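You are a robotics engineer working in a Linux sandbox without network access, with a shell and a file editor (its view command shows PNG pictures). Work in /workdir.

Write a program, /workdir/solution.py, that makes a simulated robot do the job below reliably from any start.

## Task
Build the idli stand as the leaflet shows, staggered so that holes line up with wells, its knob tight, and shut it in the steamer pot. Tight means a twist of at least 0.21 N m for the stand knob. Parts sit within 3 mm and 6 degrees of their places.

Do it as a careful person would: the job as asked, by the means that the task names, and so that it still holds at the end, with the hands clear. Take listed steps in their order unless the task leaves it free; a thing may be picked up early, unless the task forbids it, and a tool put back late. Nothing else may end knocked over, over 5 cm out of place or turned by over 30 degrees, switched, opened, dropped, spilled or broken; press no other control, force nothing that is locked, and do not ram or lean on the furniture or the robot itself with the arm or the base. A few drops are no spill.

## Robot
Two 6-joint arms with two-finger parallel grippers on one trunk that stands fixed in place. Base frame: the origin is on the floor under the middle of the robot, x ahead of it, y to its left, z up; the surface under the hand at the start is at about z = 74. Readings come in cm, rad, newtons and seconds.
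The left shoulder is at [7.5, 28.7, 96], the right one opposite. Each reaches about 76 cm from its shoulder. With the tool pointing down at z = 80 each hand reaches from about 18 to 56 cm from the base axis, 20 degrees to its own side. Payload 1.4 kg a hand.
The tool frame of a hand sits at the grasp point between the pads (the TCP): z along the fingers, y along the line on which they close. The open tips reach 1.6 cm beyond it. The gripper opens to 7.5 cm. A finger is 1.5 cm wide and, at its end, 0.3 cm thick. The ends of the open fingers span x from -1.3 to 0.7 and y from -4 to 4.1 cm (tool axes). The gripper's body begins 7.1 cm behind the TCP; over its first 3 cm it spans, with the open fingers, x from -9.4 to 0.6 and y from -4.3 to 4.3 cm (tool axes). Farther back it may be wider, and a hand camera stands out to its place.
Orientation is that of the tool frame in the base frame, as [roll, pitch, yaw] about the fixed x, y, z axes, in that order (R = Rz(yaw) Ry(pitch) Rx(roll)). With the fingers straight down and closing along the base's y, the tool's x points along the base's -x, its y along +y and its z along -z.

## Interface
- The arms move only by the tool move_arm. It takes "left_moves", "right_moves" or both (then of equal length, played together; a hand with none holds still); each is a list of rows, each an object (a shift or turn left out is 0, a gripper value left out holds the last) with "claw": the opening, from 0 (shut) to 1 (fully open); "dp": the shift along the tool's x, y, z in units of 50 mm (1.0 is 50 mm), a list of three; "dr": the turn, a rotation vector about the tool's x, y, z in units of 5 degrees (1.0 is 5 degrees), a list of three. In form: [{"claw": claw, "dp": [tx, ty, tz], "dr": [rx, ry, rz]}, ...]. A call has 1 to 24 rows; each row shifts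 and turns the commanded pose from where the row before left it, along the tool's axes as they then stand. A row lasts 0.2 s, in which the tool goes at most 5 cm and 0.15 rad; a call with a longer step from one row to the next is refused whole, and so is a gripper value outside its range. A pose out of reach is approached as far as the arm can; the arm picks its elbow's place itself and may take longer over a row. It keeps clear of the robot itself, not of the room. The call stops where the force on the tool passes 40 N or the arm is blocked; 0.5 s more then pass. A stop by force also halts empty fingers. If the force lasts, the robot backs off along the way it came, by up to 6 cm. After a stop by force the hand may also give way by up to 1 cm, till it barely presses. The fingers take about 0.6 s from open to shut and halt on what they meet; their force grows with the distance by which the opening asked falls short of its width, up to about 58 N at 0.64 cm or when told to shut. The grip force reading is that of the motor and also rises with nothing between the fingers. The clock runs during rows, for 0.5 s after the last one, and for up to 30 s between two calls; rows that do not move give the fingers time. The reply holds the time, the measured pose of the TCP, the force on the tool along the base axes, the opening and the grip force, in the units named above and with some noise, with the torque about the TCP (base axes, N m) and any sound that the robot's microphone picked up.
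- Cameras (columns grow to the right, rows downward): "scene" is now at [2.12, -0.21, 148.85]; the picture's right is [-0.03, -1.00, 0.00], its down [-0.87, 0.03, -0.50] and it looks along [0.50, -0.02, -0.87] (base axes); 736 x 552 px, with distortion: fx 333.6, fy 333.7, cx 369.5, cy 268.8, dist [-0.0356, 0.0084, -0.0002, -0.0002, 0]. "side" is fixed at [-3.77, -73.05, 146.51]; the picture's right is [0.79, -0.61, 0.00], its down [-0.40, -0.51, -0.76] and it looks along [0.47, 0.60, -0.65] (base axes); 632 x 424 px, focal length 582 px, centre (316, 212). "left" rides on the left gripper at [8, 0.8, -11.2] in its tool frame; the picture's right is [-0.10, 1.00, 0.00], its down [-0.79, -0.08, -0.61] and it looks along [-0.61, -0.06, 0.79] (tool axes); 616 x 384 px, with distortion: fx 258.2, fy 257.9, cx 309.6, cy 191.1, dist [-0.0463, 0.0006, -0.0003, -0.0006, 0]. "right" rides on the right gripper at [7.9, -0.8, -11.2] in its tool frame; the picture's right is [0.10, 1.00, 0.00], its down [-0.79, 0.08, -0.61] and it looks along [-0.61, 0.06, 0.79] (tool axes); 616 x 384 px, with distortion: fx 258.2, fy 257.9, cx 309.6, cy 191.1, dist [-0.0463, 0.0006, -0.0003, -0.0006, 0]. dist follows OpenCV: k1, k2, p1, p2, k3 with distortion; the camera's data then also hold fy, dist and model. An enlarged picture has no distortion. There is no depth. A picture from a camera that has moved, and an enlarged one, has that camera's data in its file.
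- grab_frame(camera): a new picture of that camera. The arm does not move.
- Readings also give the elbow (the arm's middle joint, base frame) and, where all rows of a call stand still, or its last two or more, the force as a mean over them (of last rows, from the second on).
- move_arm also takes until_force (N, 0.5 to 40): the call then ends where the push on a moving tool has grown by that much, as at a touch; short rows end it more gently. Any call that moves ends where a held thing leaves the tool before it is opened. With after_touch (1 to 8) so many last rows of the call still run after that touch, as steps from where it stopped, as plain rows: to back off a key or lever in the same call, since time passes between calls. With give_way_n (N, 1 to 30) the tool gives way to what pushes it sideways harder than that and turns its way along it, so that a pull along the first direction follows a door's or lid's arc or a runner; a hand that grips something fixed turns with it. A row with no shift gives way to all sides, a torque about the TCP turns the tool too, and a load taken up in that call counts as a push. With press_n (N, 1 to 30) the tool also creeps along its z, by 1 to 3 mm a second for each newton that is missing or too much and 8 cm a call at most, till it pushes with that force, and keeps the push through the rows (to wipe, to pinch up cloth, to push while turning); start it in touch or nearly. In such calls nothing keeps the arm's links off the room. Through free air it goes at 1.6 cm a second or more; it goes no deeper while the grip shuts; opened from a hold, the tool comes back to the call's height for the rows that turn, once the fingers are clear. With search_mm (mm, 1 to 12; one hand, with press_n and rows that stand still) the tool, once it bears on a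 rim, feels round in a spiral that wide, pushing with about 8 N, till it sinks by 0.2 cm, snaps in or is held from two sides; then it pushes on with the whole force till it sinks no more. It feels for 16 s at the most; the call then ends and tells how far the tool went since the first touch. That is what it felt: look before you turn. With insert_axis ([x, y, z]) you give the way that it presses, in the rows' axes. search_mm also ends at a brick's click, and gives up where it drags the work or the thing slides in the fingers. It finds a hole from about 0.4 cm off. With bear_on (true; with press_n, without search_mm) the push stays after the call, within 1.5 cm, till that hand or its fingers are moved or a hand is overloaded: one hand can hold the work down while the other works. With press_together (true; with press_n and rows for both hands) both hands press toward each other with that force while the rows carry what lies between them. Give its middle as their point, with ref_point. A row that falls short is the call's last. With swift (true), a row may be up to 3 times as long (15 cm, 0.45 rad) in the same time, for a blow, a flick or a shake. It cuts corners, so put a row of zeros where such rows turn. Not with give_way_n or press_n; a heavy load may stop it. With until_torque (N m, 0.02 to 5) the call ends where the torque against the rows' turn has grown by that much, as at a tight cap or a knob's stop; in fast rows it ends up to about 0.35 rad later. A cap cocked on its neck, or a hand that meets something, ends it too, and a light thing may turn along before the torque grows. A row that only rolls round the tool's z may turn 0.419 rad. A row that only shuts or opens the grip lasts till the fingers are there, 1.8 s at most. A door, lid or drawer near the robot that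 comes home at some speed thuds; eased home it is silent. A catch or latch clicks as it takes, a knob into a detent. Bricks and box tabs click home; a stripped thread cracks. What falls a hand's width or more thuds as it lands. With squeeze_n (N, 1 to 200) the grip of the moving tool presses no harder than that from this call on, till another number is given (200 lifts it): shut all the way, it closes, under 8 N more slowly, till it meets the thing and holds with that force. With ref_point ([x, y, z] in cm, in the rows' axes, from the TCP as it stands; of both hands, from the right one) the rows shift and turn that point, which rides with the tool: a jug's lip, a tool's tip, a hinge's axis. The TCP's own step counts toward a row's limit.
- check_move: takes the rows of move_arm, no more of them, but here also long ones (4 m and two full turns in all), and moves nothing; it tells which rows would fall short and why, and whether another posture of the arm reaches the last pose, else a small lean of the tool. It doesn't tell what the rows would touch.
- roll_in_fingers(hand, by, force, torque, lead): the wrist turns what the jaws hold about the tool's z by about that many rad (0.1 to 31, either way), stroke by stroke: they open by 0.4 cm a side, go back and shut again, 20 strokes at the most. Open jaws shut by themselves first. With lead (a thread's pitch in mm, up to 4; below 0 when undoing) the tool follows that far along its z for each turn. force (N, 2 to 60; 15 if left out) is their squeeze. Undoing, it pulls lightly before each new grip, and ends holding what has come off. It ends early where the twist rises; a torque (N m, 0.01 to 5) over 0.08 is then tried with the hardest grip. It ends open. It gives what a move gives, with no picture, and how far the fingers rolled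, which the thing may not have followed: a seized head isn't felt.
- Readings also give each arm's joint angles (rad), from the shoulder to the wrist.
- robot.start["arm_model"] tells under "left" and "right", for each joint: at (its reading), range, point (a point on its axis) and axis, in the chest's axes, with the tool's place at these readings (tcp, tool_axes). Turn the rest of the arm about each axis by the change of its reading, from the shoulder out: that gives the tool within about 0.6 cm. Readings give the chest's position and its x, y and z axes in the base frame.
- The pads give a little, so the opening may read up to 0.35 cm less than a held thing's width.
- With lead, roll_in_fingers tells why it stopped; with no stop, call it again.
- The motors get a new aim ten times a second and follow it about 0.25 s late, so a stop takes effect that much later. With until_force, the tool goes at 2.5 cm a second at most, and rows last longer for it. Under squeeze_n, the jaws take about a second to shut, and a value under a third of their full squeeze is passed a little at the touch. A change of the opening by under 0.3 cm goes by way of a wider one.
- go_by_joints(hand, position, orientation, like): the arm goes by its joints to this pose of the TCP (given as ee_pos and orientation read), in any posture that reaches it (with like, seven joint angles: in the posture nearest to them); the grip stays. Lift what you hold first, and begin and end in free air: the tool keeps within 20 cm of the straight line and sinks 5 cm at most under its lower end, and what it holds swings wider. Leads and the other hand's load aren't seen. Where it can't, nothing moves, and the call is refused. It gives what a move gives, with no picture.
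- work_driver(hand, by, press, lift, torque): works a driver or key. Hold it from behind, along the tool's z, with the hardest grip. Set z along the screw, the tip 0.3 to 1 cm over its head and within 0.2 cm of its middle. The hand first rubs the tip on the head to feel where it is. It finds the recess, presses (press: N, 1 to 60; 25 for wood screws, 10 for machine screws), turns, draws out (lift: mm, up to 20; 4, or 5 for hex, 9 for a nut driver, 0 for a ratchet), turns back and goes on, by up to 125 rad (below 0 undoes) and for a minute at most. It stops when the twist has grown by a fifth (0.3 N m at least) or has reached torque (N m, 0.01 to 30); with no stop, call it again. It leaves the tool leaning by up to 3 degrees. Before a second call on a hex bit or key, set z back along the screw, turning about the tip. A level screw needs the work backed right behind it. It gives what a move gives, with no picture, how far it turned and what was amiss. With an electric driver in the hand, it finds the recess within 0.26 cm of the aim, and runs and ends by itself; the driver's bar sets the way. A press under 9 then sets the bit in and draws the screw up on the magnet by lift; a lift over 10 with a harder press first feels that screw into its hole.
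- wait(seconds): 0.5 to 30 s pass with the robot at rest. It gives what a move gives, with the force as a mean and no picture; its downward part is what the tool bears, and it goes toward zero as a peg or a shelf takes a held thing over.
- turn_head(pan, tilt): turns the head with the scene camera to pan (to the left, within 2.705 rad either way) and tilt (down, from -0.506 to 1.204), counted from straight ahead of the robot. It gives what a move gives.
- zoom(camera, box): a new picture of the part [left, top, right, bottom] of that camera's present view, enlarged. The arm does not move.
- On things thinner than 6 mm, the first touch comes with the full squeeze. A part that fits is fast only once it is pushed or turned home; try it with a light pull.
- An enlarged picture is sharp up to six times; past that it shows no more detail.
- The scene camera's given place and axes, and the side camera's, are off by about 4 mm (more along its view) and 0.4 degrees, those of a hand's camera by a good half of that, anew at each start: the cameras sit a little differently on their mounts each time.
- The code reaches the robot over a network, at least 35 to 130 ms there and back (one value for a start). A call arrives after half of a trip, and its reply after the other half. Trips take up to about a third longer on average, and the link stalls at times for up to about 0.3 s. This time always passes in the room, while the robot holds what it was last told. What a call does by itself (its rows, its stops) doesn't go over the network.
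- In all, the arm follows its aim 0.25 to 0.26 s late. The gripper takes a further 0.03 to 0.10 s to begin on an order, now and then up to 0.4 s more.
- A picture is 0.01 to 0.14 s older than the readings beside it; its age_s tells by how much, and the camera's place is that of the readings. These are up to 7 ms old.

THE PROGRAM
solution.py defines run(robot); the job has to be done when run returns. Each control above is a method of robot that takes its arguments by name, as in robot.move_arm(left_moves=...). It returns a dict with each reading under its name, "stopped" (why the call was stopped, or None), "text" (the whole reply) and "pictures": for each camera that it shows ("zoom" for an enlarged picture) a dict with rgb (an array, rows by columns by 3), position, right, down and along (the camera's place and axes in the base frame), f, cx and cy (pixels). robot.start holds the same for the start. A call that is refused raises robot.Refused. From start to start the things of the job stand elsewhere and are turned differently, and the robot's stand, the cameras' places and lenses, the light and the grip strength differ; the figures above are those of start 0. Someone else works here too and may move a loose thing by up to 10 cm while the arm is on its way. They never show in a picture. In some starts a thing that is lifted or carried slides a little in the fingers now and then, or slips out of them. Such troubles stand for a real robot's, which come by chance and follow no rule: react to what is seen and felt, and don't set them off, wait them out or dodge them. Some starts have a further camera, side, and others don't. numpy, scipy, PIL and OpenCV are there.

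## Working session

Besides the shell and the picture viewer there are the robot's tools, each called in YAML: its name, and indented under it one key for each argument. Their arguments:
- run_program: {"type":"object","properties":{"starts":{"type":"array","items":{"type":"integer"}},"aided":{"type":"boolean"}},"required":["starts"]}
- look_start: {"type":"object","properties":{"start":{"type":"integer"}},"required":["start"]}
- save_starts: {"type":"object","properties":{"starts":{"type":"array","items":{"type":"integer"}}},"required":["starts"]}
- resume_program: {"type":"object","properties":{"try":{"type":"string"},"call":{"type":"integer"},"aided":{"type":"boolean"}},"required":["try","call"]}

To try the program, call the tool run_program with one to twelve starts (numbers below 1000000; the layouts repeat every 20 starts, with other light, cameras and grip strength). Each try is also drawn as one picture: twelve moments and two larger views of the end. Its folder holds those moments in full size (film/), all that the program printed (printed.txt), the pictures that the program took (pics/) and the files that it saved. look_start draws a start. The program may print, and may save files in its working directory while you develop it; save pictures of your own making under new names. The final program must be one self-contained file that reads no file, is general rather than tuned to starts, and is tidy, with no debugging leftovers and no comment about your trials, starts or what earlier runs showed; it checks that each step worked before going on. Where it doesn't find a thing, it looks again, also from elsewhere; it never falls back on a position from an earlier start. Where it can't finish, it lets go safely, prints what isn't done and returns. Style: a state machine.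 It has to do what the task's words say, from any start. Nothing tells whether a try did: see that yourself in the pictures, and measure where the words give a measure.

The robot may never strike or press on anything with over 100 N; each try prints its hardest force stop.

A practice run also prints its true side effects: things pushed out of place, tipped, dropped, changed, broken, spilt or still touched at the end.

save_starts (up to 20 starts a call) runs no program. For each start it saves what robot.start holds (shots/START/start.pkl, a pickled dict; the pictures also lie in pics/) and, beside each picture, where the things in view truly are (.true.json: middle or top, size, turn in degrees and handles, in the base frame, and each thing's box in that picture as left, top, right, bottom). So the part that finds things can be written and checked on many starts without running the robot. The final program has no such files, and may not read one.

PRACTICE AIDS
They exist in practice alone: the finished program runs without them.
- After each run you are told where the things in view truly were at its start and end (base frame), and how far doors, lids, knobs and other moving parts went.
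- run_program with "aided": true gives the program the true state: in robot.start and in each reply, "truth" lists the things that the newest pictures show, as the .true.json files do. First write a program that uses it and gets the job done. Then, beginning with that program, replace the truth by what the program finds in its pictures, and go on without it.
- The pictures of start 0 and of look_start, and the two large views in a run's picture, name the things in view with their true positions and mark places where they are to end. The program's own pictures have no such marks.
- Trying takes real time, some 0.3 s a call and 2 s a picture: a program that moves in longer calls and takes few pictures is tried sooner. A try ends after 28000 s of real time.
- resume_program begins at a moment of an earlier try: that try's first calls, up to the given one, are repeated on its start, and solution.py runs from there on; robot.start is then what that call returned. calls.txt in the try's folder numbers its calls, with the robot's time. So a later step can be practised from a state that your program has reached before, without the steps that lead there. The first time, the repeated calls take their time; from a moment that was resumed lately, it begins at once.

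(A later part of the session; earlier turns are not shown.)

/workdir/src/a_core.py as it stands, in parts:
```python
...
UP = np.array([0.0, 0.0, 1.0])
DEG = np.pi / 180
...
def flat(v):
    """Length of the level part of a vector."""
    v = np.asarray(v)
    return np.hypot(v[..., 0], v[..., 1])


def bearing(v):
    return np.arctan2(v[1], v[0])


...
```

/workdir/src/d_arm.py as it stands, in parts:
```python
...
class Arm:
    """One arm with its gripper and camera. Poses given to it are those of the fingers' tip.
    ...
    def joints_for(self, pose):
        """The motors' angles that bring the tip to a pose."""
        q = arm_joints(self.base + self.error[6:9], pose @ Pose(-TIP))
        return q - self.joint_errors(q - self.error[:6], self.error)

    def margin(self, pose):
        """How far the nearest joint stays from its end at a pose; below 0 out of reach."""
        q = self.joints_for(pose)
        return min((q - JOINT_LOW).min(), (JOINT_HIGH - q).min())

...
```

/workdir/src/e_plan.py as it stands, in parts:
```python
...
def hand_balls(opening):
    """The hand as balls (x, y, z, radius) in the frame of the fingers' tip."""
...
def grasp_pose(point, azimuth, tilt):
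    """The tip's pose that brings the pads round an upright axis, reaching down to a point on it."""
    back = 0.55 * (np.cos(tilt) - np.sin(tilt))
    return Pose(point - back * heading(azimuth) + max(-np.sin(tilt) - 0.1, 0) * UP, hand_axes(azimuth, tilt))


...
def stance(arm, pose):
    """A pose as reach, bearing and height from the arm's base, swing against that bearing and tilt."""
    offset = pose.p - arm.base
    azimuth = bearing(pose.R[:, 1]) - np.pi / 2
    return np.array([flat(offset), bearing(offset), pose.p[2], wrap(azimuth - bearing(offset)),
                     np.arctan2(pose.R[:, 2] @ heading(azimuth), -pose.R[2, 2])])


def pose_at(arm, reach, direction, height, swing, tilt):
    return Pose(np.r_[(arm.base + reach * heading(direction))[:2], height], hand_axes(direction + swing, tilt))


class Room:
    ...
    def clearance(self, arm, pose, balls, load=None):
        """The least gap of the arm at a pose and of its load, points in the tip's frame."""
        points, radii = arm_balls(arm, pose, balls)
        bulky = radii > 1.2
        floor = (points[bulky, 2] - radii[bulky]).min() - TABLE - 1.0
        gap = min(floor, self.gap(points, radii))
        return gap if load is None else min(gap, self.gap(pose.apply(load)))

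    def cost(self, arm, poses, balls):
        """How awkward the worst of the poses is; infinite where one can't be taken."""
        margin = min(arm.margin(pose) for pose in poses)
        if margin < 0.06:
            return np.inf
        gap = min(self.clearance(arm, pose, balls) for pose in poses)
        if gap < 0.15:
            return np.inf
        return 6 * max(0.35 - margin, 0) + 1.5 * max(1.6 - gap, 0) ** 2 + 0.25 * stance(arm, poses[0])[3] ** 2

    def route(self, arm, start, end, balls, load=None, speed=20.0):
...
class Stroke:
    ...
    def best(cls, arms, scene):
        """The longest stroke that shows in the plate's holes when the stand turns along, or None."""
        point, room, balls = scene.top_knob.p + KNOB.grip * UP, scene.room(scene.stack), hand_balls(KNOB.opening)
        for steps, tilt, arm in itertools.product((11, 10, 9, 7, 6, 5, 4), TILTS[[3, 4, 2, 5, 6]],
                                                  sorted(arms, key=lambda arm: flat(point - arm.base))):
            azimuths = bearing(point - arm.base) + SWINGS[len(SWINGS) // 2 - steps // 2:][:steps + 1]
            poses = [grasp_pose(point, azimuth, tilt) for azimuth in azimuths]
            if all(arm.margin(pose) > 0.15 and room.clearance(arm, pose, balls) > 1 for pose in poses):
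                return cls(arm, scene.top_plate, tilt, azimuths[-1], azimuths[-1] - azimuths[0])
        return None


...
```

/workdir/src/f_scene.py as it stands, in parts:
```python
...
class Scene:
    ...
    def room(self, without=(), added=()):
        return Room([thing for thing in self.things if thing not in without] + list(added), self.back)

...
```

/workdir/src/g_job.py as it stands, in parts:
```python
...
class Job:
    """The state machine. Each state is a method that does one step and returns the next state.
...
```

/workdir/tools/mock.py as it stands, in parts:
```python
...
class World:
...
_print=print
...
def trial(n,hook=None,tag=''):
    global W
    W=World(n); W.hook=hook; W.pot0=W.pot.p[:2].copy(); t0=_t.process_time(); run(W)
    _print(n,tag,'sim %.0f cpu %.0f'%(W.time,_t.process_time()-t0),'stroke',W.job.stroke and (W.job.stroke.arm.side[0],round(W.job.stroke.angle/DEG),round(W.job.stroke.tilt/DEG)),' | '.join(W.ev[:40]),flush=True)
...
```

```bash
cd /workdir; cat tools/mock.py; cat tools/dev.py; cat tools/lib.py; cat tools/data.py; ls tools runs | head -80
```

```text
"""logic test without pictures: perfect arm, perfect vision"""
exec(open('/workdir/tools/lib.py').read())
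import time as _t, types
NAMES={'idli stand':STAND,'spacer sleeve':SPACER,'idli plate':PLATE,'stand knob':KNOB,'steamer lid':LID,'steamer pot':POT}
class Refused(Exception): pass
class World:
    def __init__(s,n):
        s.start=pickle.load(open(f'/workdir/shots/{n}/start.pkl','rb')); s.Refused=Refused
        T={}
        for f in glob.glob(f'/workdir/shots/{n}/pics/*.true.json'):
            for t in json.load(open(f))['things']: T[(t['name'],*t['centre'])]=t
        s.T=list(T.values())
        s.loose=[Thing(NAMES[t['name']],Pose([*t['centre'][:2],t['foot_top_z'][1]-HUB_HEIGHT if t['name']=='idli plate' else min(t['foot_top_z'][0],74.4)],rot_z((t['yaw']+30*(t['name']=='idli plate'))*DEG))) for t in s.T if t['name'] in NAMES]
        g=lambda k:[t for t in s.loose if t.kind is k]
        s.stand,s.pot,s.lid=g(STAND)[0],g(POT)[0],g(LID)[0]; s.lid.pose.p[2]=74
        s.missing=4-len(g(SPACER))
        for i in range(s.missing): s.loose.append(Thing(SPACER,Pose(s.lid.p+[3,2,0])))
        s.on=[]; s.held={}; s.time=0; s.screwed=0; s.ev=[]; s.hook=None
        s.cmd={a:Pose(s.start[a+'_ee_pos'],Rotation.from_euler('xyz',s.start[a+'_orientation']).as_matrix()) for a in('left','right')}
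        s.w={'left':7.5,'right':7.5}; s.gripknob=False; s.press=False
    def reply(s):
        r=dict(stopped=None,text='')
        for a,c in s.cmd.items():
            r.update({a+'_ee_pos':c.p,a+'_orientation':Rotation.from_matrix(c.R).as_euler('xyz'),a+'_gripper_width':s.w[a],a+'_force':[0,0,0],a+'_wrist_torque':[0,0,0.45 if s.job.arms[a=='right'].weight<-10 else 0.07],a+'_joint angles':[0]*7})
        return r
    def turn_head(s,**k): pass
    def check_move(s,**k): return dict(text='ok')
    def move_arm(s,left_moves=None,right_moves=None,**k):
        a='left' if left_moves else 'right'; rows=left_moves or right_moves; arm=s.job.arms[a=='right']; s.time+=0.6+0.2*len(rows); assert len(rows)<=24
        for r in rows:
            dp=np.array(r.get('dp',[0,0,0.]))*5; dr=np.array(r.get('dr',[0,0,0.]))*5*DEG; assert np.linalg.norm(dp)<=5 and np.linalg.norm(dr)<=.15
            old=s.cmd[a]; s.cmd[a]=old@Pose(dp,from_rotvec(dr)); q=arm_joints(arm.base,s.cmd[a]); m=min((q-JOINT_LOW).min(),(JOINT_HIGH-q).min())
            if m<-0.01: s.ev.append('JOINT LIMIT %s %s'%(a,np.round(q,2)))
            tip=arm.true_tcp(s.cmd[a],arm.error)@Pose(TIP)
            if s.gripknob:
                d=-wrap(bearing(s.cmd[a].R[:,1])-bearing(old.R[:,1])); s.screwed+=d
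                if s.screwed>12*np.pi:
                    for t in s.on: t.pose.R=rot_z(-d)@t.pose.R
            if 'claw' in r:
                s.time+=0.6
                if r['claw']==0 and a not in s.held:
                    c=[t for t in s.loose+s.on if t.kind is not POT and np.linalg.norm(t.pose.apply(t.kind.grip*UP)-tip.p)<1.3]
                    t=c[0] if c else None; s.w[a]=t.kind.width-0.15 if t else 0
                    if t and t.kind is KNOB and t in s.on:
                        if s.job.tight: t=s.stand
                        else: s.gripknob=True; t=None
                    if t: s.held[a]=[(x,tip.inverse()@x.pose) for x in [t]+(s.on if t is s.stand else [])]
                elif r['claw']>0:
                    s.w[a]=r['claw']*7.5; s.gripknob=False
                    if a in s.held:
                        t=s.held.pop(a)[0][0]; z=t.p[2]
                        if t is s.stand:
                            f=74+0.4*(flat(t.p-s.pot.p)<1)
                            for x in [t]+s.on: x.pose.p[2]+=f-z
                        elif flat(t.p-s.stand.p)<0.4 and t is not s.lid:
                            if t not in s.on:
                                t.pose.p[2]=75.6+sum(x.kind.body[-1][1] for x in s.on); s.loose.remove(t); s.on.append(t)
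                        elif t.kind is not PLATE: t.pose.p[2]=74+14.7*(flat(t.p-s.pot.p)<1)
                        t.pose.R=rot_z(t.pose.yaw)
                        s.ev.append('%s%s t%.0f drop%.1f%s'%(a[0],t.kind.name[:5],stance(arm,tip)[4]/DEG,z-t.p[2],'' if t in s.on or flat(t.p-s.pot.p)<1 else ' ASIDE%s'%np.round(t.p[:2])))
                        if s.hook: s.hook(s)
            if a in s.held:
                tp=arm.pose if False else tip
                for x,h in s.held[a]: x.pose=tp@h
        return s.reply()
Arm.aim_for=lambda self,pose: arm_frames(self.base,self.joints_for(pose.nudged(self.trim)))[-1]
def scene_init(self,head,back=None):
    w=W; w.time+=4; self.back=back or 75; self.eye=np.array([2,0,149.]); self.overview=None
    held=[x for h in w.held.values() for x,_ in h]; cp=lambda t:Thing(t.kind,Pose(t.p,t.pose.R)); L=[t for t in w.loose if t not in held]
    self.pot=cp(w.pot); self.lid=cp(w.lid) if w.lid in L else None; self.stand=cp(w.stand) if w.stand in L else None
    self.covered=bool(self.lid and self.lid.p[2]>80); on=w.on if self.stand else []
    pl=[t for t in on if t.kind is PLATE]; self.tiers=len(pl); self.top_plate=cp(pl[-1]) if pl else None
    self.top_spacer=bool(on) and on[-1].kind is SPACER; self.top_knob=cp(on[-1]) if on and on[-1].kind is KNOB else None
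    self.plates=[cp(t) for t in L if t.kind is PLATE]; self.spacers=[]; self.knob=None
    self.handles=[Thing(POT_HANDLE,Pose(self.pot.p+9.8*heading(w.pot.pose.yaw+t+sd))) for t in(0,np.pi) for sd in(-.2,.2)]
    rm=self.room()
    for t in L:
        if t.kind in(SPACER,KNOB) and not rm.hides(t.p+t.kind.body[0][1]*UP,self.eye) and not(self.lid and flat(t.p-self.lid.p)<9.3):
            if t.kind is SPACER: self.spacers.append(cp(t))
            else: self.knob=cp(t)
    W.seen=self
Scene.__init__=scene_init; Scene.levelling=lambda s:Pose(np.zeros(3)); Scene.gather=lambda s,*a:None
class FC:
    CORNER,CELL=Chart.CORNER,Chart.CELL
    def __init__(s,v): pass
    def bare_table(s,seeds):
        P=s.CORNER+(2*np.moveaxis(np.indices((450,700)),0,-1)+.5)*.1; o=W.pot0-[54.7,-27]
        m=(P[...,0]>23.5+o[0])&(P[...,1]>-62+o[1])&(P[...,1]<48+o[1])
        for t in W.T:
            if 'tray' in t['name']:
                l=(P-t['centre'][:2])@rot_z(t['yaw']*DEG)[:2,:2]; m&=(abs(l)>np.array(t['size'][:2])/2+.5).any(-1)
        for t in W.seen.things:
            for x,y,r,top in t.cylinders():
                for z in np.linspace(74,top,4): k=75/(149-z); m&=flat(P-([2,0]+(np.array([x,y])-[2,0])*k))>r*k+.4
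        return m
Chart=FC
Head.look=lambda s,*a:None; Head.correct=lambda s,b:None
def cal(self):
    arm=self.uncalibrated.pop(0)
    for pose,_ in calibration_views(arm,self.scene): self.travel(arm,pose); W.time+=1
    self.park(arm); return self.calibrate if self.uncalibrated else self.look
Job.calibrate=cal
def sight(self,arm,thing):
    W.time+=.8
    if thing.kind is BUILT_STAND: return thing.pose
    t=min([t for t in W.loose+W.on if t.kind is thing.kind],key=lambda t:np.linalg.norm(t.p-thing.p)); return Pose(t.p,t.pose.R)
Job.sight=sight; Job.track=lambda s,a,v:True; Job.confirm=lambda s,*a:None; Job.find_rod=lambda s,a:W.stand.p+ROD_TOP*UP
_init=Job.__init__
def init(s,r): _init(s,r); r.job=s
Job.__init__=init
_print=print
def print(*a): W.ev.append('>'+' '.join(map(str,a))[:90])
def trial(n,hook=None,tag=''):
    global W
    W=World(n); W.hook=hook; W.pot0=W.pot.p[:2].copy(); t0=_t.process_time(); run(W)
    _print(n,tag,'sim %.0f cpu %.0f'%(W.time,_t.process_time()-t0),'stroke',W.job.stroke and (W.job.stroke.arm.side[0],round(W.job.stroke.angle/DEG),round(W.job.stroke.tilt/DEG)),' | '.join(W.ev[:40]),flush=True)
if __name__=='__main__':
    for n in sys.argv[1:]: trial(int(n))
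import pickle, builtins
np.set_printoptions(precision=2,suppress=True,linewidth=200)
_log=open('log.txt','w')
def log(*a): builtins.print(*a,file=_log,flush=True)
HOLES=np.array([r*heading((a+k)*DEG) for k in (0,120,240) for r,a in [(4.0,0),(5.2,-8),(5.2,8),(6.4,-14),(6.4,0),(6.4,14)]])
class Spy:
    def __init__(s,robot): s.r=robot; s.start=robot.start; s.Refused=robot.Refused; s.last=robot.start; s.n=0; s.truth=robot.start.get('truth')
    def __getattr__(s,name):
        def call(**kw):
            s.n+=1; s.last=getattr(s.r,name)(**kw)
            if s.last.get('pictures') and 'truth' in s.last: s.truth=s.last['truth']
            extra=[l for l in s.last['text'].split('\n') if not l.startswith(('left_','right_','left joints','right joints','chest','head','time','stops so far'))]
            if name not in ('zoom','grab_frame','check_move') and (s.last.get('stopped') or extra): log('  !',s.n,name,s.last.get('stopped'),extra)
            if name=='move_arm' and ARMS: JL.append([(x.side,arm_joints(x.base,x.aim),np.array(s.last[x.side+'_joint angles']),x.weight,np.array(s.last[x.side+'_force'])) for x in ARMS if x.side+'_moves' in kw][0])
            return s.last
        return call
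def show(a,tag=''):
    log(a.robot.n,tag,a.side,a.pose.p,'miss',a.lag/[1,1,1,DEG,DEG,DEG],'F',a.force,'T',a.torque,'w',a.opening,a.stopped)
def arc(a,p,az,tilt,**kw):
    to=Pose(p,hand_axes(az,tilt)); s=a.goal; tw=to.twist_from(s)
    m=min(a.margin(s.nudged(tw*k/10)) for k in range(1,11))
    if m<0: log('MARGIN',m,p,az,tilt)
    return a.slide(to,speed=kw.pop('speed',18),**kw)
def truth(robot,name): return [t for t in robot.truth if t['name']==name]
def park(a):
    sg=np.sign(a.base[1]); 
    if a.goal.p[1]*sg<20: arc(a,[33,24*sg,100],0,30*DEG)
    arc(a,[20,52*sg,100],sg*50*DEG,20*DEG)
def setup(robot):
    robot=Spy(robot); L,R=Arm(robot,'left'),Arm(robot,'right'); H=Head(robot); ARMS.extend([L,R])
    park(L); park(R); H.look(); T=robot.truth; P=[]
    for t in truth(robot,'idli plate'):
        v=H.look(t['centre'],9.5); p,u=fit_spots(v,Pose(t['centre'],rot_z((t['yaw']+30)*DEG)),HOLES,np.array([1,1,1,.05,.05,.05]),50); P.append((p,t))
    E=np.array([p.p for p,t in P]); X=np.array([[*t['centre'][:2],75.5] for p,t in P])
    r=Rotation.align_vectors(X-X.mean(0),E-E.mean(0))[0].as_matrix(); by=Pose(X.mean(0)-r@E.mean(0),r); H.correct(by)
    marks=np.vstack([(by@p).apply(HOLES) for p,t in P]); C=X
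    for a in (L,R):
        sg=np.sign(a.base[1]); arc(a,[33,24*sg,100],0,30*DEG); cand=[]
        for x,y,daz,tilt in itertools.product(range(24,58,8),range(0,45,8) if sg>0 else range(-12,16,8),(-30,0,30),(0,20,40)):
            p=np.array([x,y,95.]); az=bearing(C.mean(0)-p)+daz*DEG; q=Pose(p,hand_axes(az,tilt*DEG))
            if a.margin(q)<0.3 or flat(p-a.base)<26 or abs(wrap(az-bearing(p-a.base)))>1.6: continue
            d=(q@a.eye).local(C); u=d[:,:2]/d[:,2:]; vis=(d[:,2]>0)&(u[:,1]<-0.2)&(u[:,1]>-0.65)&(abs(u[:,0])<1)
            if vis.sum()>=2: cand.append((a.joints_for(q)*[2,2,1,1,2,1],p,az,tilt*DEG,C[vis].mean(0)))
        Q=np.array([c[0] for c in cand]); pick=[int(np.argmin(np.linalg.norm(Q-Q.mean(0),axis=1)))]
        while len(pick)<7: pick.append(int(np.argmax(np.linalg.norm(Q[:,None]-Q[pick],axis=2).min(1))))
        S=[]; m=None
        for i in sorted(pick,key=lambda i:Q[i,5]):
            _,p,az,tilt,c=cand[i]; arc(a,p,az,tilt); a.rest(); v=a.look(c,12)
            pivot=Pose(v.pose.p); w,u=fit_spots(v,pivot,pivot.local(marks),np.array([2,2,2,.1,.1,.1]),0.15*v.focal[0])
            if u.sum()>=18: S.append((a.reading,pivot@w.inverse()@v.pose)); m=a.calibrate(S)
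            log(a.side,'cal',u.sum(),m)
        log(a.side,a.error/np.r_[[DEG]*6,[1]*6,[DEG]*7])
        tips=a.look(a.pose.p,4.0); KEEP.append((a.side,'tips',tips,a.pose,a.opening))
        park(a)
    return robot,L,R,H,T
KEEP=[]; ARMS=[]; JL=[]
def dump():
    pickle.dump(JL,open('joints.pkl','wb'))
    pickle.dump([[ (dict(rgb=x.rgb.astype(np.uint8),f=x.focal[0],fy=x.focal[1],cx=x.centre[0],cy=x.centre[1],dist=x.dist,p=x.pose.p,R=x.pose.R) if isinstance(x,View) else dict(p=x.p,R=x.R) if isinstance(x,Pose) else x) for x in k] for k in KEEP],open('keep.pkl','wb'))
import sys,pickle,glob,json,numpy as np
exec(''.join(open(f).read() for f in sorted(glob.glob('/workdir/src/*.py'))))
np.set_printoptions(precision=2,suppress=True,linewidth=200)
exec(open('/workdir/tools/lib.py').read())
STARTS=[20,21,23,25,26,28,32,35]
def load(s): return pickle.load(open(f'/workdir/runs/017_start{s}/data.pkl','rb'))
def view_of(d,by=None):
    rgb=cv2.imdecode(d['png'],1) if 'png' in d else d['rgb']
    pose=Pose(d['p'],d['R'])
    return View(dict(rgb=rgb,f=d['f'],fy=d['fy'],cx=d['cx'],cy=d['cy'],dist=d['dist']),pose if by is None else by@pose)
def level_of(D):
    l=[d for d in D if d['tag']=='level'][0]; return Pose(l['p'],l['R'])
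def sheet(ims,cols,w,out,labels=None):
    o=[]
    for i,im in enumerate(ims):
        im=np.clip(im,0,255).astype(np.uint8)
        if im.ndim==2: im=np.dstack([im]*3)
        s=w/im.shape[1]; im=cv2.resize(np.ascontiguousarray(im[...,::-1]),(w,int(im.shape[0]*s)),interpolation=cv2.INTER_AREA if s<1 else cv2.INTER_CUBIC)
        if labels: cv2.putText(im,str(labels[i]),(4,16),0,0.5,(0,255,255),1)
        o.append(im)
    rows=[]
    for i in range(0,len(o),cols):
        g=o[i:i+cols]; h=max(a.shape[0] for a in g); R=np.zeros((h,w*cols,3),np.uint8)
        for j,a in enumerate(g): R[:a.shape[0],j*w:j*w+w]=a
        rows.append(R)
    cv2.imwrite(out,np.vstack(rows))
def draw(v,outline,pose,im=None,col=(0,255,0),k=1):
    im=v.rgb.copy() if im is None else im
    for x,y in outline.in_picture(v,pose)[1]: cv2.circle(im,(int(round((x+.5)*k*8-4)),int(round((y+.5)*k*8-4))),10,col,-1,cv2.LINE_AA,3)
    return im
def crop(v,outline,poses,pad=1.25):
    px=outline.in_picture(v,poses[-1])[1]; c=(px.min(0)+px.max(0))/2; h=(px.max(0)-px.min(0)).max()/2*pad; k=480/(2*h)
    M=np.array([[k,0,240-k*c[0]],[0,k,240-k*c[1]]]); im=cv2.warpAffine(v.rgb,M,(480,480),flags=cv2.INTER_CUBIC)
    im=np.clip(im,0,255).astype(np.uint8)
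    for pose,col in zip(poses[::-1],[(0,255,0),(255,0,255)]):
        for x,y in outline.in_picture(v,pose)[1]@M[:,:2].T+M[:,2]: cv2.circle(im,(int(round(x*8)),int(round(y*8))),9,col,-1,cv2.LINE_AA,3)
    return im[::-1,::-1] if v.pose.R[2,1]>0 else im
def best_level(s): return Pose(*pickle.load(open('/workdir/v/levels.pkl','rb'))[s])
runs:
002_start5
003_start5
004_start1
004_start5
004_start8
005_start1
005_start5
005_start9
006_start4
007_start13
007_start19
007_start4
008_start4
009_start4
010_start9
011_start9
012_start9
013_start9
014_start9
015_start9
016_start9
017_start20
017_start21
017_start23
017_start25
017_start26
017_start28
017_start32
017_start35

tools:
build.sh
cal1.py
cal2.py
cal3.py
cal4.py
data.py
dev.py
e1.py
e10.py
e11.py
e12.py
e2.py
e3.py
e4.py
e5.py
e6.py
e7.py
e8.py
e8lib.py
e9.py
embed.py
explib.py
fake.py
ik.py
keep.py
kin.py
lib.py
mock.py
offlib.py
res.py
sheet.py
tile.py
```

```bash
cd /workdir; cat > v/dbg1.py <<'EOF'
exec(open('/workdir/tools/mock.py').read().replace("if __name__=='__main__':","if False:"))
_travel=Job.travel
class Stop(BaseException): pass
def travel(self,arm,*ends,opening=None):
    try: return _travel(self,arm,*ends,opening=opening)
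    except Trouble:
        import traceback
        _print([f.name for f in traceback.extract_stack()[-4:]])
        K=[1,1/DEG,1,1/DEG,1/DEG]
        _print(arm.side,'from',stance(arm,arm.goal)*K,arm.margin(arm.goal),arm.joints_for(arm.goal))
        for e in ends: _print('   to',stance(arm,e)*K,arm.margin(e),arm.joints_for(e))
        a,b=stance(arm,arm.goal),stance(arm,ends[0])
        rm=self.scene.room()
        for k in np.linspace(0,1,9):
            p=pose_at(arm,*(a+(b-a)*k)); _print('      ',round(arm.margin(p),2),arm.joints_for(p),round(rm.clearance(arm,p,hand_balls(4)),1))
        raise Stop
Job.travel=travel
for n in sys.argv[1:]:
    _print('layout',n)
    try: trial(int(n))
    except Stop: _print(' | '.join(W.ev))
EOF
(python3 v/dbg1.py 0 2 3 > v/m1.txt 2>&1 &  python3 v/dbg1.py 8 6 > v/m2.txt 2>&1; wait); cat v/m1.txt v/m2.txt
```

```text
layout 0
['trial', 'run', 'screw', 'travel']
right from [ 26.08 -57.56 100.     7.56  20.  ] 0.39941703758117564 [-1.01 -0.18  1.83  1.14 -0.05 -0.13]
   to [51.15 30.46 93.8  60.25 25.  ] -0.21482639465705694 [ 0.48  1.09  0.24  1.6  -0.39 -1.06]
       0.4 [-1.01 -0.18  1.83  1.14 -0.05 -0.13] 8.8
       0.45 [-0.83 -0.08  1.77  1.09 -0.09 -0.25] 10.4
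       0.48 [-0.64  0.03  1.69  1.06 -0.14 -0.36] 13.0
       0.49 [-0.46  0.15  1.6   1.04 -0.18 -0.47] 15.4
       0.48 [-0.27  0.27  1.48  1.06 -0.23 -0.59] 9.6
       0.44 [-0.08  0.4   1.33  1.09 -0.27 -0.71] 6.7
       0.37 [ 0.1   0.55  1.13  1.16 -0.31 -0.82] 5.9
       0.25 [ 0.29  0.74  0.86  1.28 -0.35 -0.94] 6.2
       -0.21 [ 0.48  1.09  0.24  1.6  -0.39 -1.06] 1.9
rspace t47 drop2.8 | rplate t47 drop1.5 | rspace t47 drop0.1 | lplate t40 drop0.1 | lspace t40 drop0.1 | lplate t40 drop0.1 | lspace t40 drop0.1 | lplate t33 drop0.1 | rknob t33 drop0.1
layout 2
['trial', 'run', 'screw', 'travel']
right from [ 26.09 -57.54 100.     7.54  20.  ] 0.3986911710290919 [-1.01 -0.18  1.83  1.14 -0.05 -0.13]
   to [44.74 20.05 93.8  90.48 16.  ] 0.00826169422471379 [ 0.35  0.74  0.86  1.53 -0.28 -1.58]
       0.4 [-1.01 -0.18  1.83  1.14 -0.05 -0.13] 8.8
       0.42 [-0.85 -0.09  1.78  1.12 -0.11 -0.31] 10.4
       0.42 [-0.68  0.02  1.7   1.12 -0.16 -0.49] 13.0
       0.4 [-0.51  0.12  1.62  1.14 -0.2  -0.67] 10.6
       0.36 [-0.34  0.23  1.51  1.18 -0.24 -0.85] 7.7
       0.3 [-0.17  0.35  1.39  1.24 -0.26 -1.03] 6.7
       0.22 [ 0.    0.47  1.25  1.31 -0.28 -1.21] 5.9
       0.13 [ 0.17  0.6   1.08  1.41 -0.28 -1.4 ] 6.4
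       0.01 [ 0.35  0.74  0.86  1.53 -0.28 -1.58] 1.9
rspace t47 drop2.8 | rplate t47 drop1.5 | rspace t47 drop0.1 | lplate t47 drop0.1 | rspace t33 drop0.1 | rplate t25 drop0.1 | lspace t47 drop0.1 | rplate t40 drop0.1 | rknob t40 drop0.1
layout 3
['trial', 'run', 'screw', 'travel']
left from [ 26.08  57.53 100.    -7.53  20.  ] 0.399420664764379 [ 1.01 -0.19  1.83  1.14  0.05  0.13]
   to [ 48.86 -32.57  93.8   75.18  33.  ] 0.0175453415271547 [-0.68  0.9   0.62  1.52 -0.57 -1.4 ]
       0.4 [ 1.01 -0.19  1.83  1.14  0.05  0.13] 8.8
       0.48 [ 0.8  -0.11  1.81  1.06 -0.02 -0.05] 9.5
       0.54 [ 0.59 -0.03  1.77  1.   -0.1  -0.23] 11.3
       0.57 [ 0.38  0.06  1.7   0.96 -0.18 -0.41] 14.2
       0.57 [ 0.16  0.17  1.61  0.96 -0.27 -0.6 ] 17.9
       0.53 [-0.05  0.29  1.49  1.   -0.36 -0.78] 18.7
       0.45 [-0.27  0.44  1.32  1.09 -0.44 -0.98] 12.3
       0.3 [-0.48  0.62  1.07  1.24 -0.51 -1.19] 6.9
       0.02 [-0.68  0.9   0.62  1.52 -0.57 -1.4 ] 1.9
rspace t47 drop2.8 | lplate t47 drop1.5 | lspace t47 drop0.1 | lplate t40 drop0.1 | lspace t40 drop0.1 | lplate t33 drop0.1 | rlid t63 drop-0.1 ASIDE[ 48. -44.] | rspace t40 drop0.1 | lplate t40 drop0.1 | lknob t47 drop0.1
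layout 8
['run', 'thread', 'carry', 'travel']
right from [63.84 71.46 78.8  29.99 47.  ] 0.44228143713261087 [ 1.16  1.15  0.89  0.36 -0.43 -0.45]
   to [40.08 34.53 93.88  3.52 47.  ] 0.9073728052554331 [ 0.58 -0.05  2.15  0.21 -0.06 -0.06]
       0.44 [ 1.16  1.15  0.89  0.36 -0.43 -0.45] 2.5
       0.75 [ 1.08  0.95  1.2   0.23 -0.39 -0.4 ] 5.1
       0.98 [ 1.01  0.79  1.43  0.14 -0.35 -0.35] 5.4
       1.16 [ 0.93  0.64  1.61  0.09 -0.31 -0.3 ] 2.7
       1.28 [ 0.86  0.5   1.76  0.07 -0.26 -0.25] 3.2
       1.16 [ 0.79  0.36  1.89  0.07 -0.21 -0.2 ] 4.9
       1.06 [ 0.72  0.22  2.    0.09 -0.16 -0.15] 4.9
       0.97 [ 0.65  0.09  2.08  0.14 -0.11 -0.11] 3.1
       0.91 [ 0.58 -0.05  2.15  0.21 -0.06 -0.06] 3.9
rspace t47 drop2.8 | rplate t47 drop1.5 | lspace t47 drop0.1 | lplate t33 drop0.3 | lspace t25 drop0.1 | rplate t16 drop0.1 | lspace t47 drop0.1
layout 6
['trial', 'run', 'screw', 'travel']
right from [ 26.1 -57.5 100.    7.5  20. ] 0.3995796792566717 [-1.01 -0.18  1.83  1.14 -0.05 -0.13]
   to [48.51 19.79 93.8  75.3  25.  ] -0.040000689649908994 [ 0.28  0.93  0.53  1.58 -0.43 -1.36]
       0.4 [-1.01 -0.18  1.83  1.14 -0.05 -0.13] 8.8
       0.44 [-0.85 -0.09  1.78  1.09 -0.1  -0.28] 10.3
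       0.47 [-0.69  0.01  1.71  1.07 -0.16 -0.43] 12.8
       0.47 [-0.53  0.12  1.63  1.06 -0.21 -0.57] 13.1
       0.45 [-0.37  0.24  1.52  1.08 -0.27 -0.73] 9.0
       0.4 [-0.21  0.36  1.38  1.13 -0.32 -0.88] 6.7
       0.32 [-0.05  0.51  1.2   1.21 -0.36 -1.04] 5.9
       0.19 [ 0.12  0.68  0.96  1.34 -0.4  -1.19] 6.8
       -0.04 [ 0.28  0.93  0.53  1.58 -0.43 -1.36] 1.9
rspace t47 drop2.8 | rplate t47 drop1.5 | lspace t47 drop0.1 | rplate t40 drop0.1 | rspace t40 drop0.1 | rplate t40 drop0.1 | rspace t25 drop0.1 | lplate t47 drop0.1 | rknob t33 drop0.1
```

```bash
cd /workdir; python3 - <<'EOF'
import re
p='src/e_plan.py'; s=open(p).read()
s=s.replace("""        return 6 * max(0.35 - margin, 0) + 1.5 * max(1.6 - gap, 0) ** 2 + 0.25 * stance(arm, poses[0])[3] ** 2
""","""        reach, _, _, swing, _ = stance(arm, poses[0])
        return (6 * max(0.35 - margin, 0) + 1.5 * max(1.6 - gap, 0) ** 2 + 0.25 * swing ** 2
                + 0.1 * max(reach - 54, 0))
""")
s=s.replace("""            poses = [grasp_pose(point, azimuth, tilt) for azimuth in azimuths]
            if all(arm.margin(pose) > 0.15 and room.clearance(arm, pose, balls) > 1 for pose in poses):
                return cls(arm, scene.top_plate, tilt, azimuths[-1], azimuths[-1] - azimuths[0])
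""","""            poses = [grasp_pose(point, azimuth, tilt) for azimuth in azimuths]
            if all(arm.margin(pose) > 0.15 and room.clearance(arm, pose, balls) > 1 for pose in poses):
                return cls(arm, scene.top_plate, tilt, azimuths[-1], azimuths[-1] - azimuths[0])
""")
open(p,'w').write(s)
EOF
cat > v/dbg2.py <<'EOF'
exec(open('/workdir/tools/mock.py').read().replace("if __name__=='__main__':","if False:"))
for n in range(20):
    W=World(n); arms=[Arm(W,s) for s in('left','right')]
    point=W.stand.p*[1,1,0]+90.8*UP; out=[]
    for arm in arms:
        row=[]
        for tilt in (6,16,25,33,40,47):
            az=bearing(point-arm.base)+np.arange(-130,131,5)*DEG
            ok=np.array([arm.margin(grasp_pose(point,a,tilt*DEG))>0.15 for a in az]); 
            best=cur=0
            for o in ok: cur=cur+1 if o else 0; best=max(best,cur)
            row.append(max(best-1,0)*5)
        out.append((round(flat(point-arm.base)),row))
    _print(n,W.stand.p[:2],W.pot.p[:2],out)
EOF
python3 v/dbg2.py
```

```text
0 [50.1 -3.8] [ 54.7 -27. ] [(56, [0, 0, 0, 90, 110, 120]), (51, [0, 0, 120, 130, 140, 140])]
1 [ 45.  -13.8] [ 49.7 -37. ] [(59, [0, 0, 0, 20, 80, 100]), (42, [220, 200, 180, 170, 170, 160])]
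2 [ 47.9 -14.3] [ 49.7 -37. ] [(61, [0, 0, 0, 0, 40, 80]), (45, [220, 170, 170, 170, 160, 160])]
3 [47.3  3.8] [ 64.7 -22. ] [(49, [0, 120, 140, 150, 150, 150]), (53, [0, 0, 80, 110, 130, 130])]
4 [44.1 -4.9] [ 49.7 -27. ] [(52, [0, 0, 110, 130, 140, 140]), (46, [0, 160, 160, 160, 160, 160])]
5 [57.  2.] [ 54.7 -27. ] [(58, [0, 0, 0, 40, 80, 100]), (60, [0, 0, 0, 0, 60, 90])]
6 [ 51.6 -13.3] [ 54.7 -37. ] [(63, [0, 0, 0, 0, 0, 60]), (49, [0, 120, 140, 150, 150, 150])]
7 [52.8 -3.6] [ 54.7 -27. ] [(58, [0, 0, 0, 50, 90, 110]), (54, [0, 0, 70, 110, 120, 130])]
8 [39.  -7.3] [ 44.7 -32. ] [(50, [0, 100, 130, 140, 150, 150]), (40, [220, 210, 190, 180, 170, 170])]
9 [45.8 -3.8] [ 49.7 -27. ] [(52, [0, 0, 100, 130, 140, 140]), (48, [0, 140, 150, 150, 150, 150])]
10 [49.3 -1.6] [ 54.7 -27. ] [(54, [0, 0, 70, 110, 120, 130]), (52, [0, 0, 110, 130, 140, 140])]
11 [46.9 -9.9] [ 44.7 -37. ] [(57, [0, 0, 0, 60, 90, 110]), (46, [0, 160, 160, 160, 160, 160])]
12 [35.5  8.7] [ 54.7 -17. ] [(36, [220, 210, 200, 190, 180, 170]), (49, [0, 120, 140, 150, 150, 150])]
13 [48.1 -9.3] [ 54.7 -32. ] [(58, [0, 0, 0, 50, 90, 110]), (47, [0, 150, 160, 160, 160, 160])]
14 [51.   5.2] [ 54.7 -22. ] [(51, [0, 0, 120, 130, 140, 140]), (57, [0, 0, 0, 60, 90, 110])]
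15 [ 39.9 -11.8] [ 44.7 -37. ] [(54, [0, 0, 60, 110, 120, 130]), (38, [220, 210, 200, 190, 180, 170])]
16 [55.5  0.4] [ 54.7 -22. ] [(58, [0, 0, 0, 50, 90, 110]), (58, [0, 0, 0, 40, 80, 100])]
17 [ 47.1 -11. ] [ 54.7 -37. ] [(58, [0, 0, 0, 40, 80, 100]), (45, [140, 170, 170, 160, 160, 160])]
18 [ 48.7 -14. ] [ 54.7 -37. ] [(61, [0, 0, 0, 0, 40, 80]), (46, [0, 160, 160, 160, 160, 160])]
19 [47.1 -8.3] [ 49.7 -32. ] [(56, [0, 0, 0, 80, 100, 120]), (46, [0, 150, 160, 160, 160, 160])]
```

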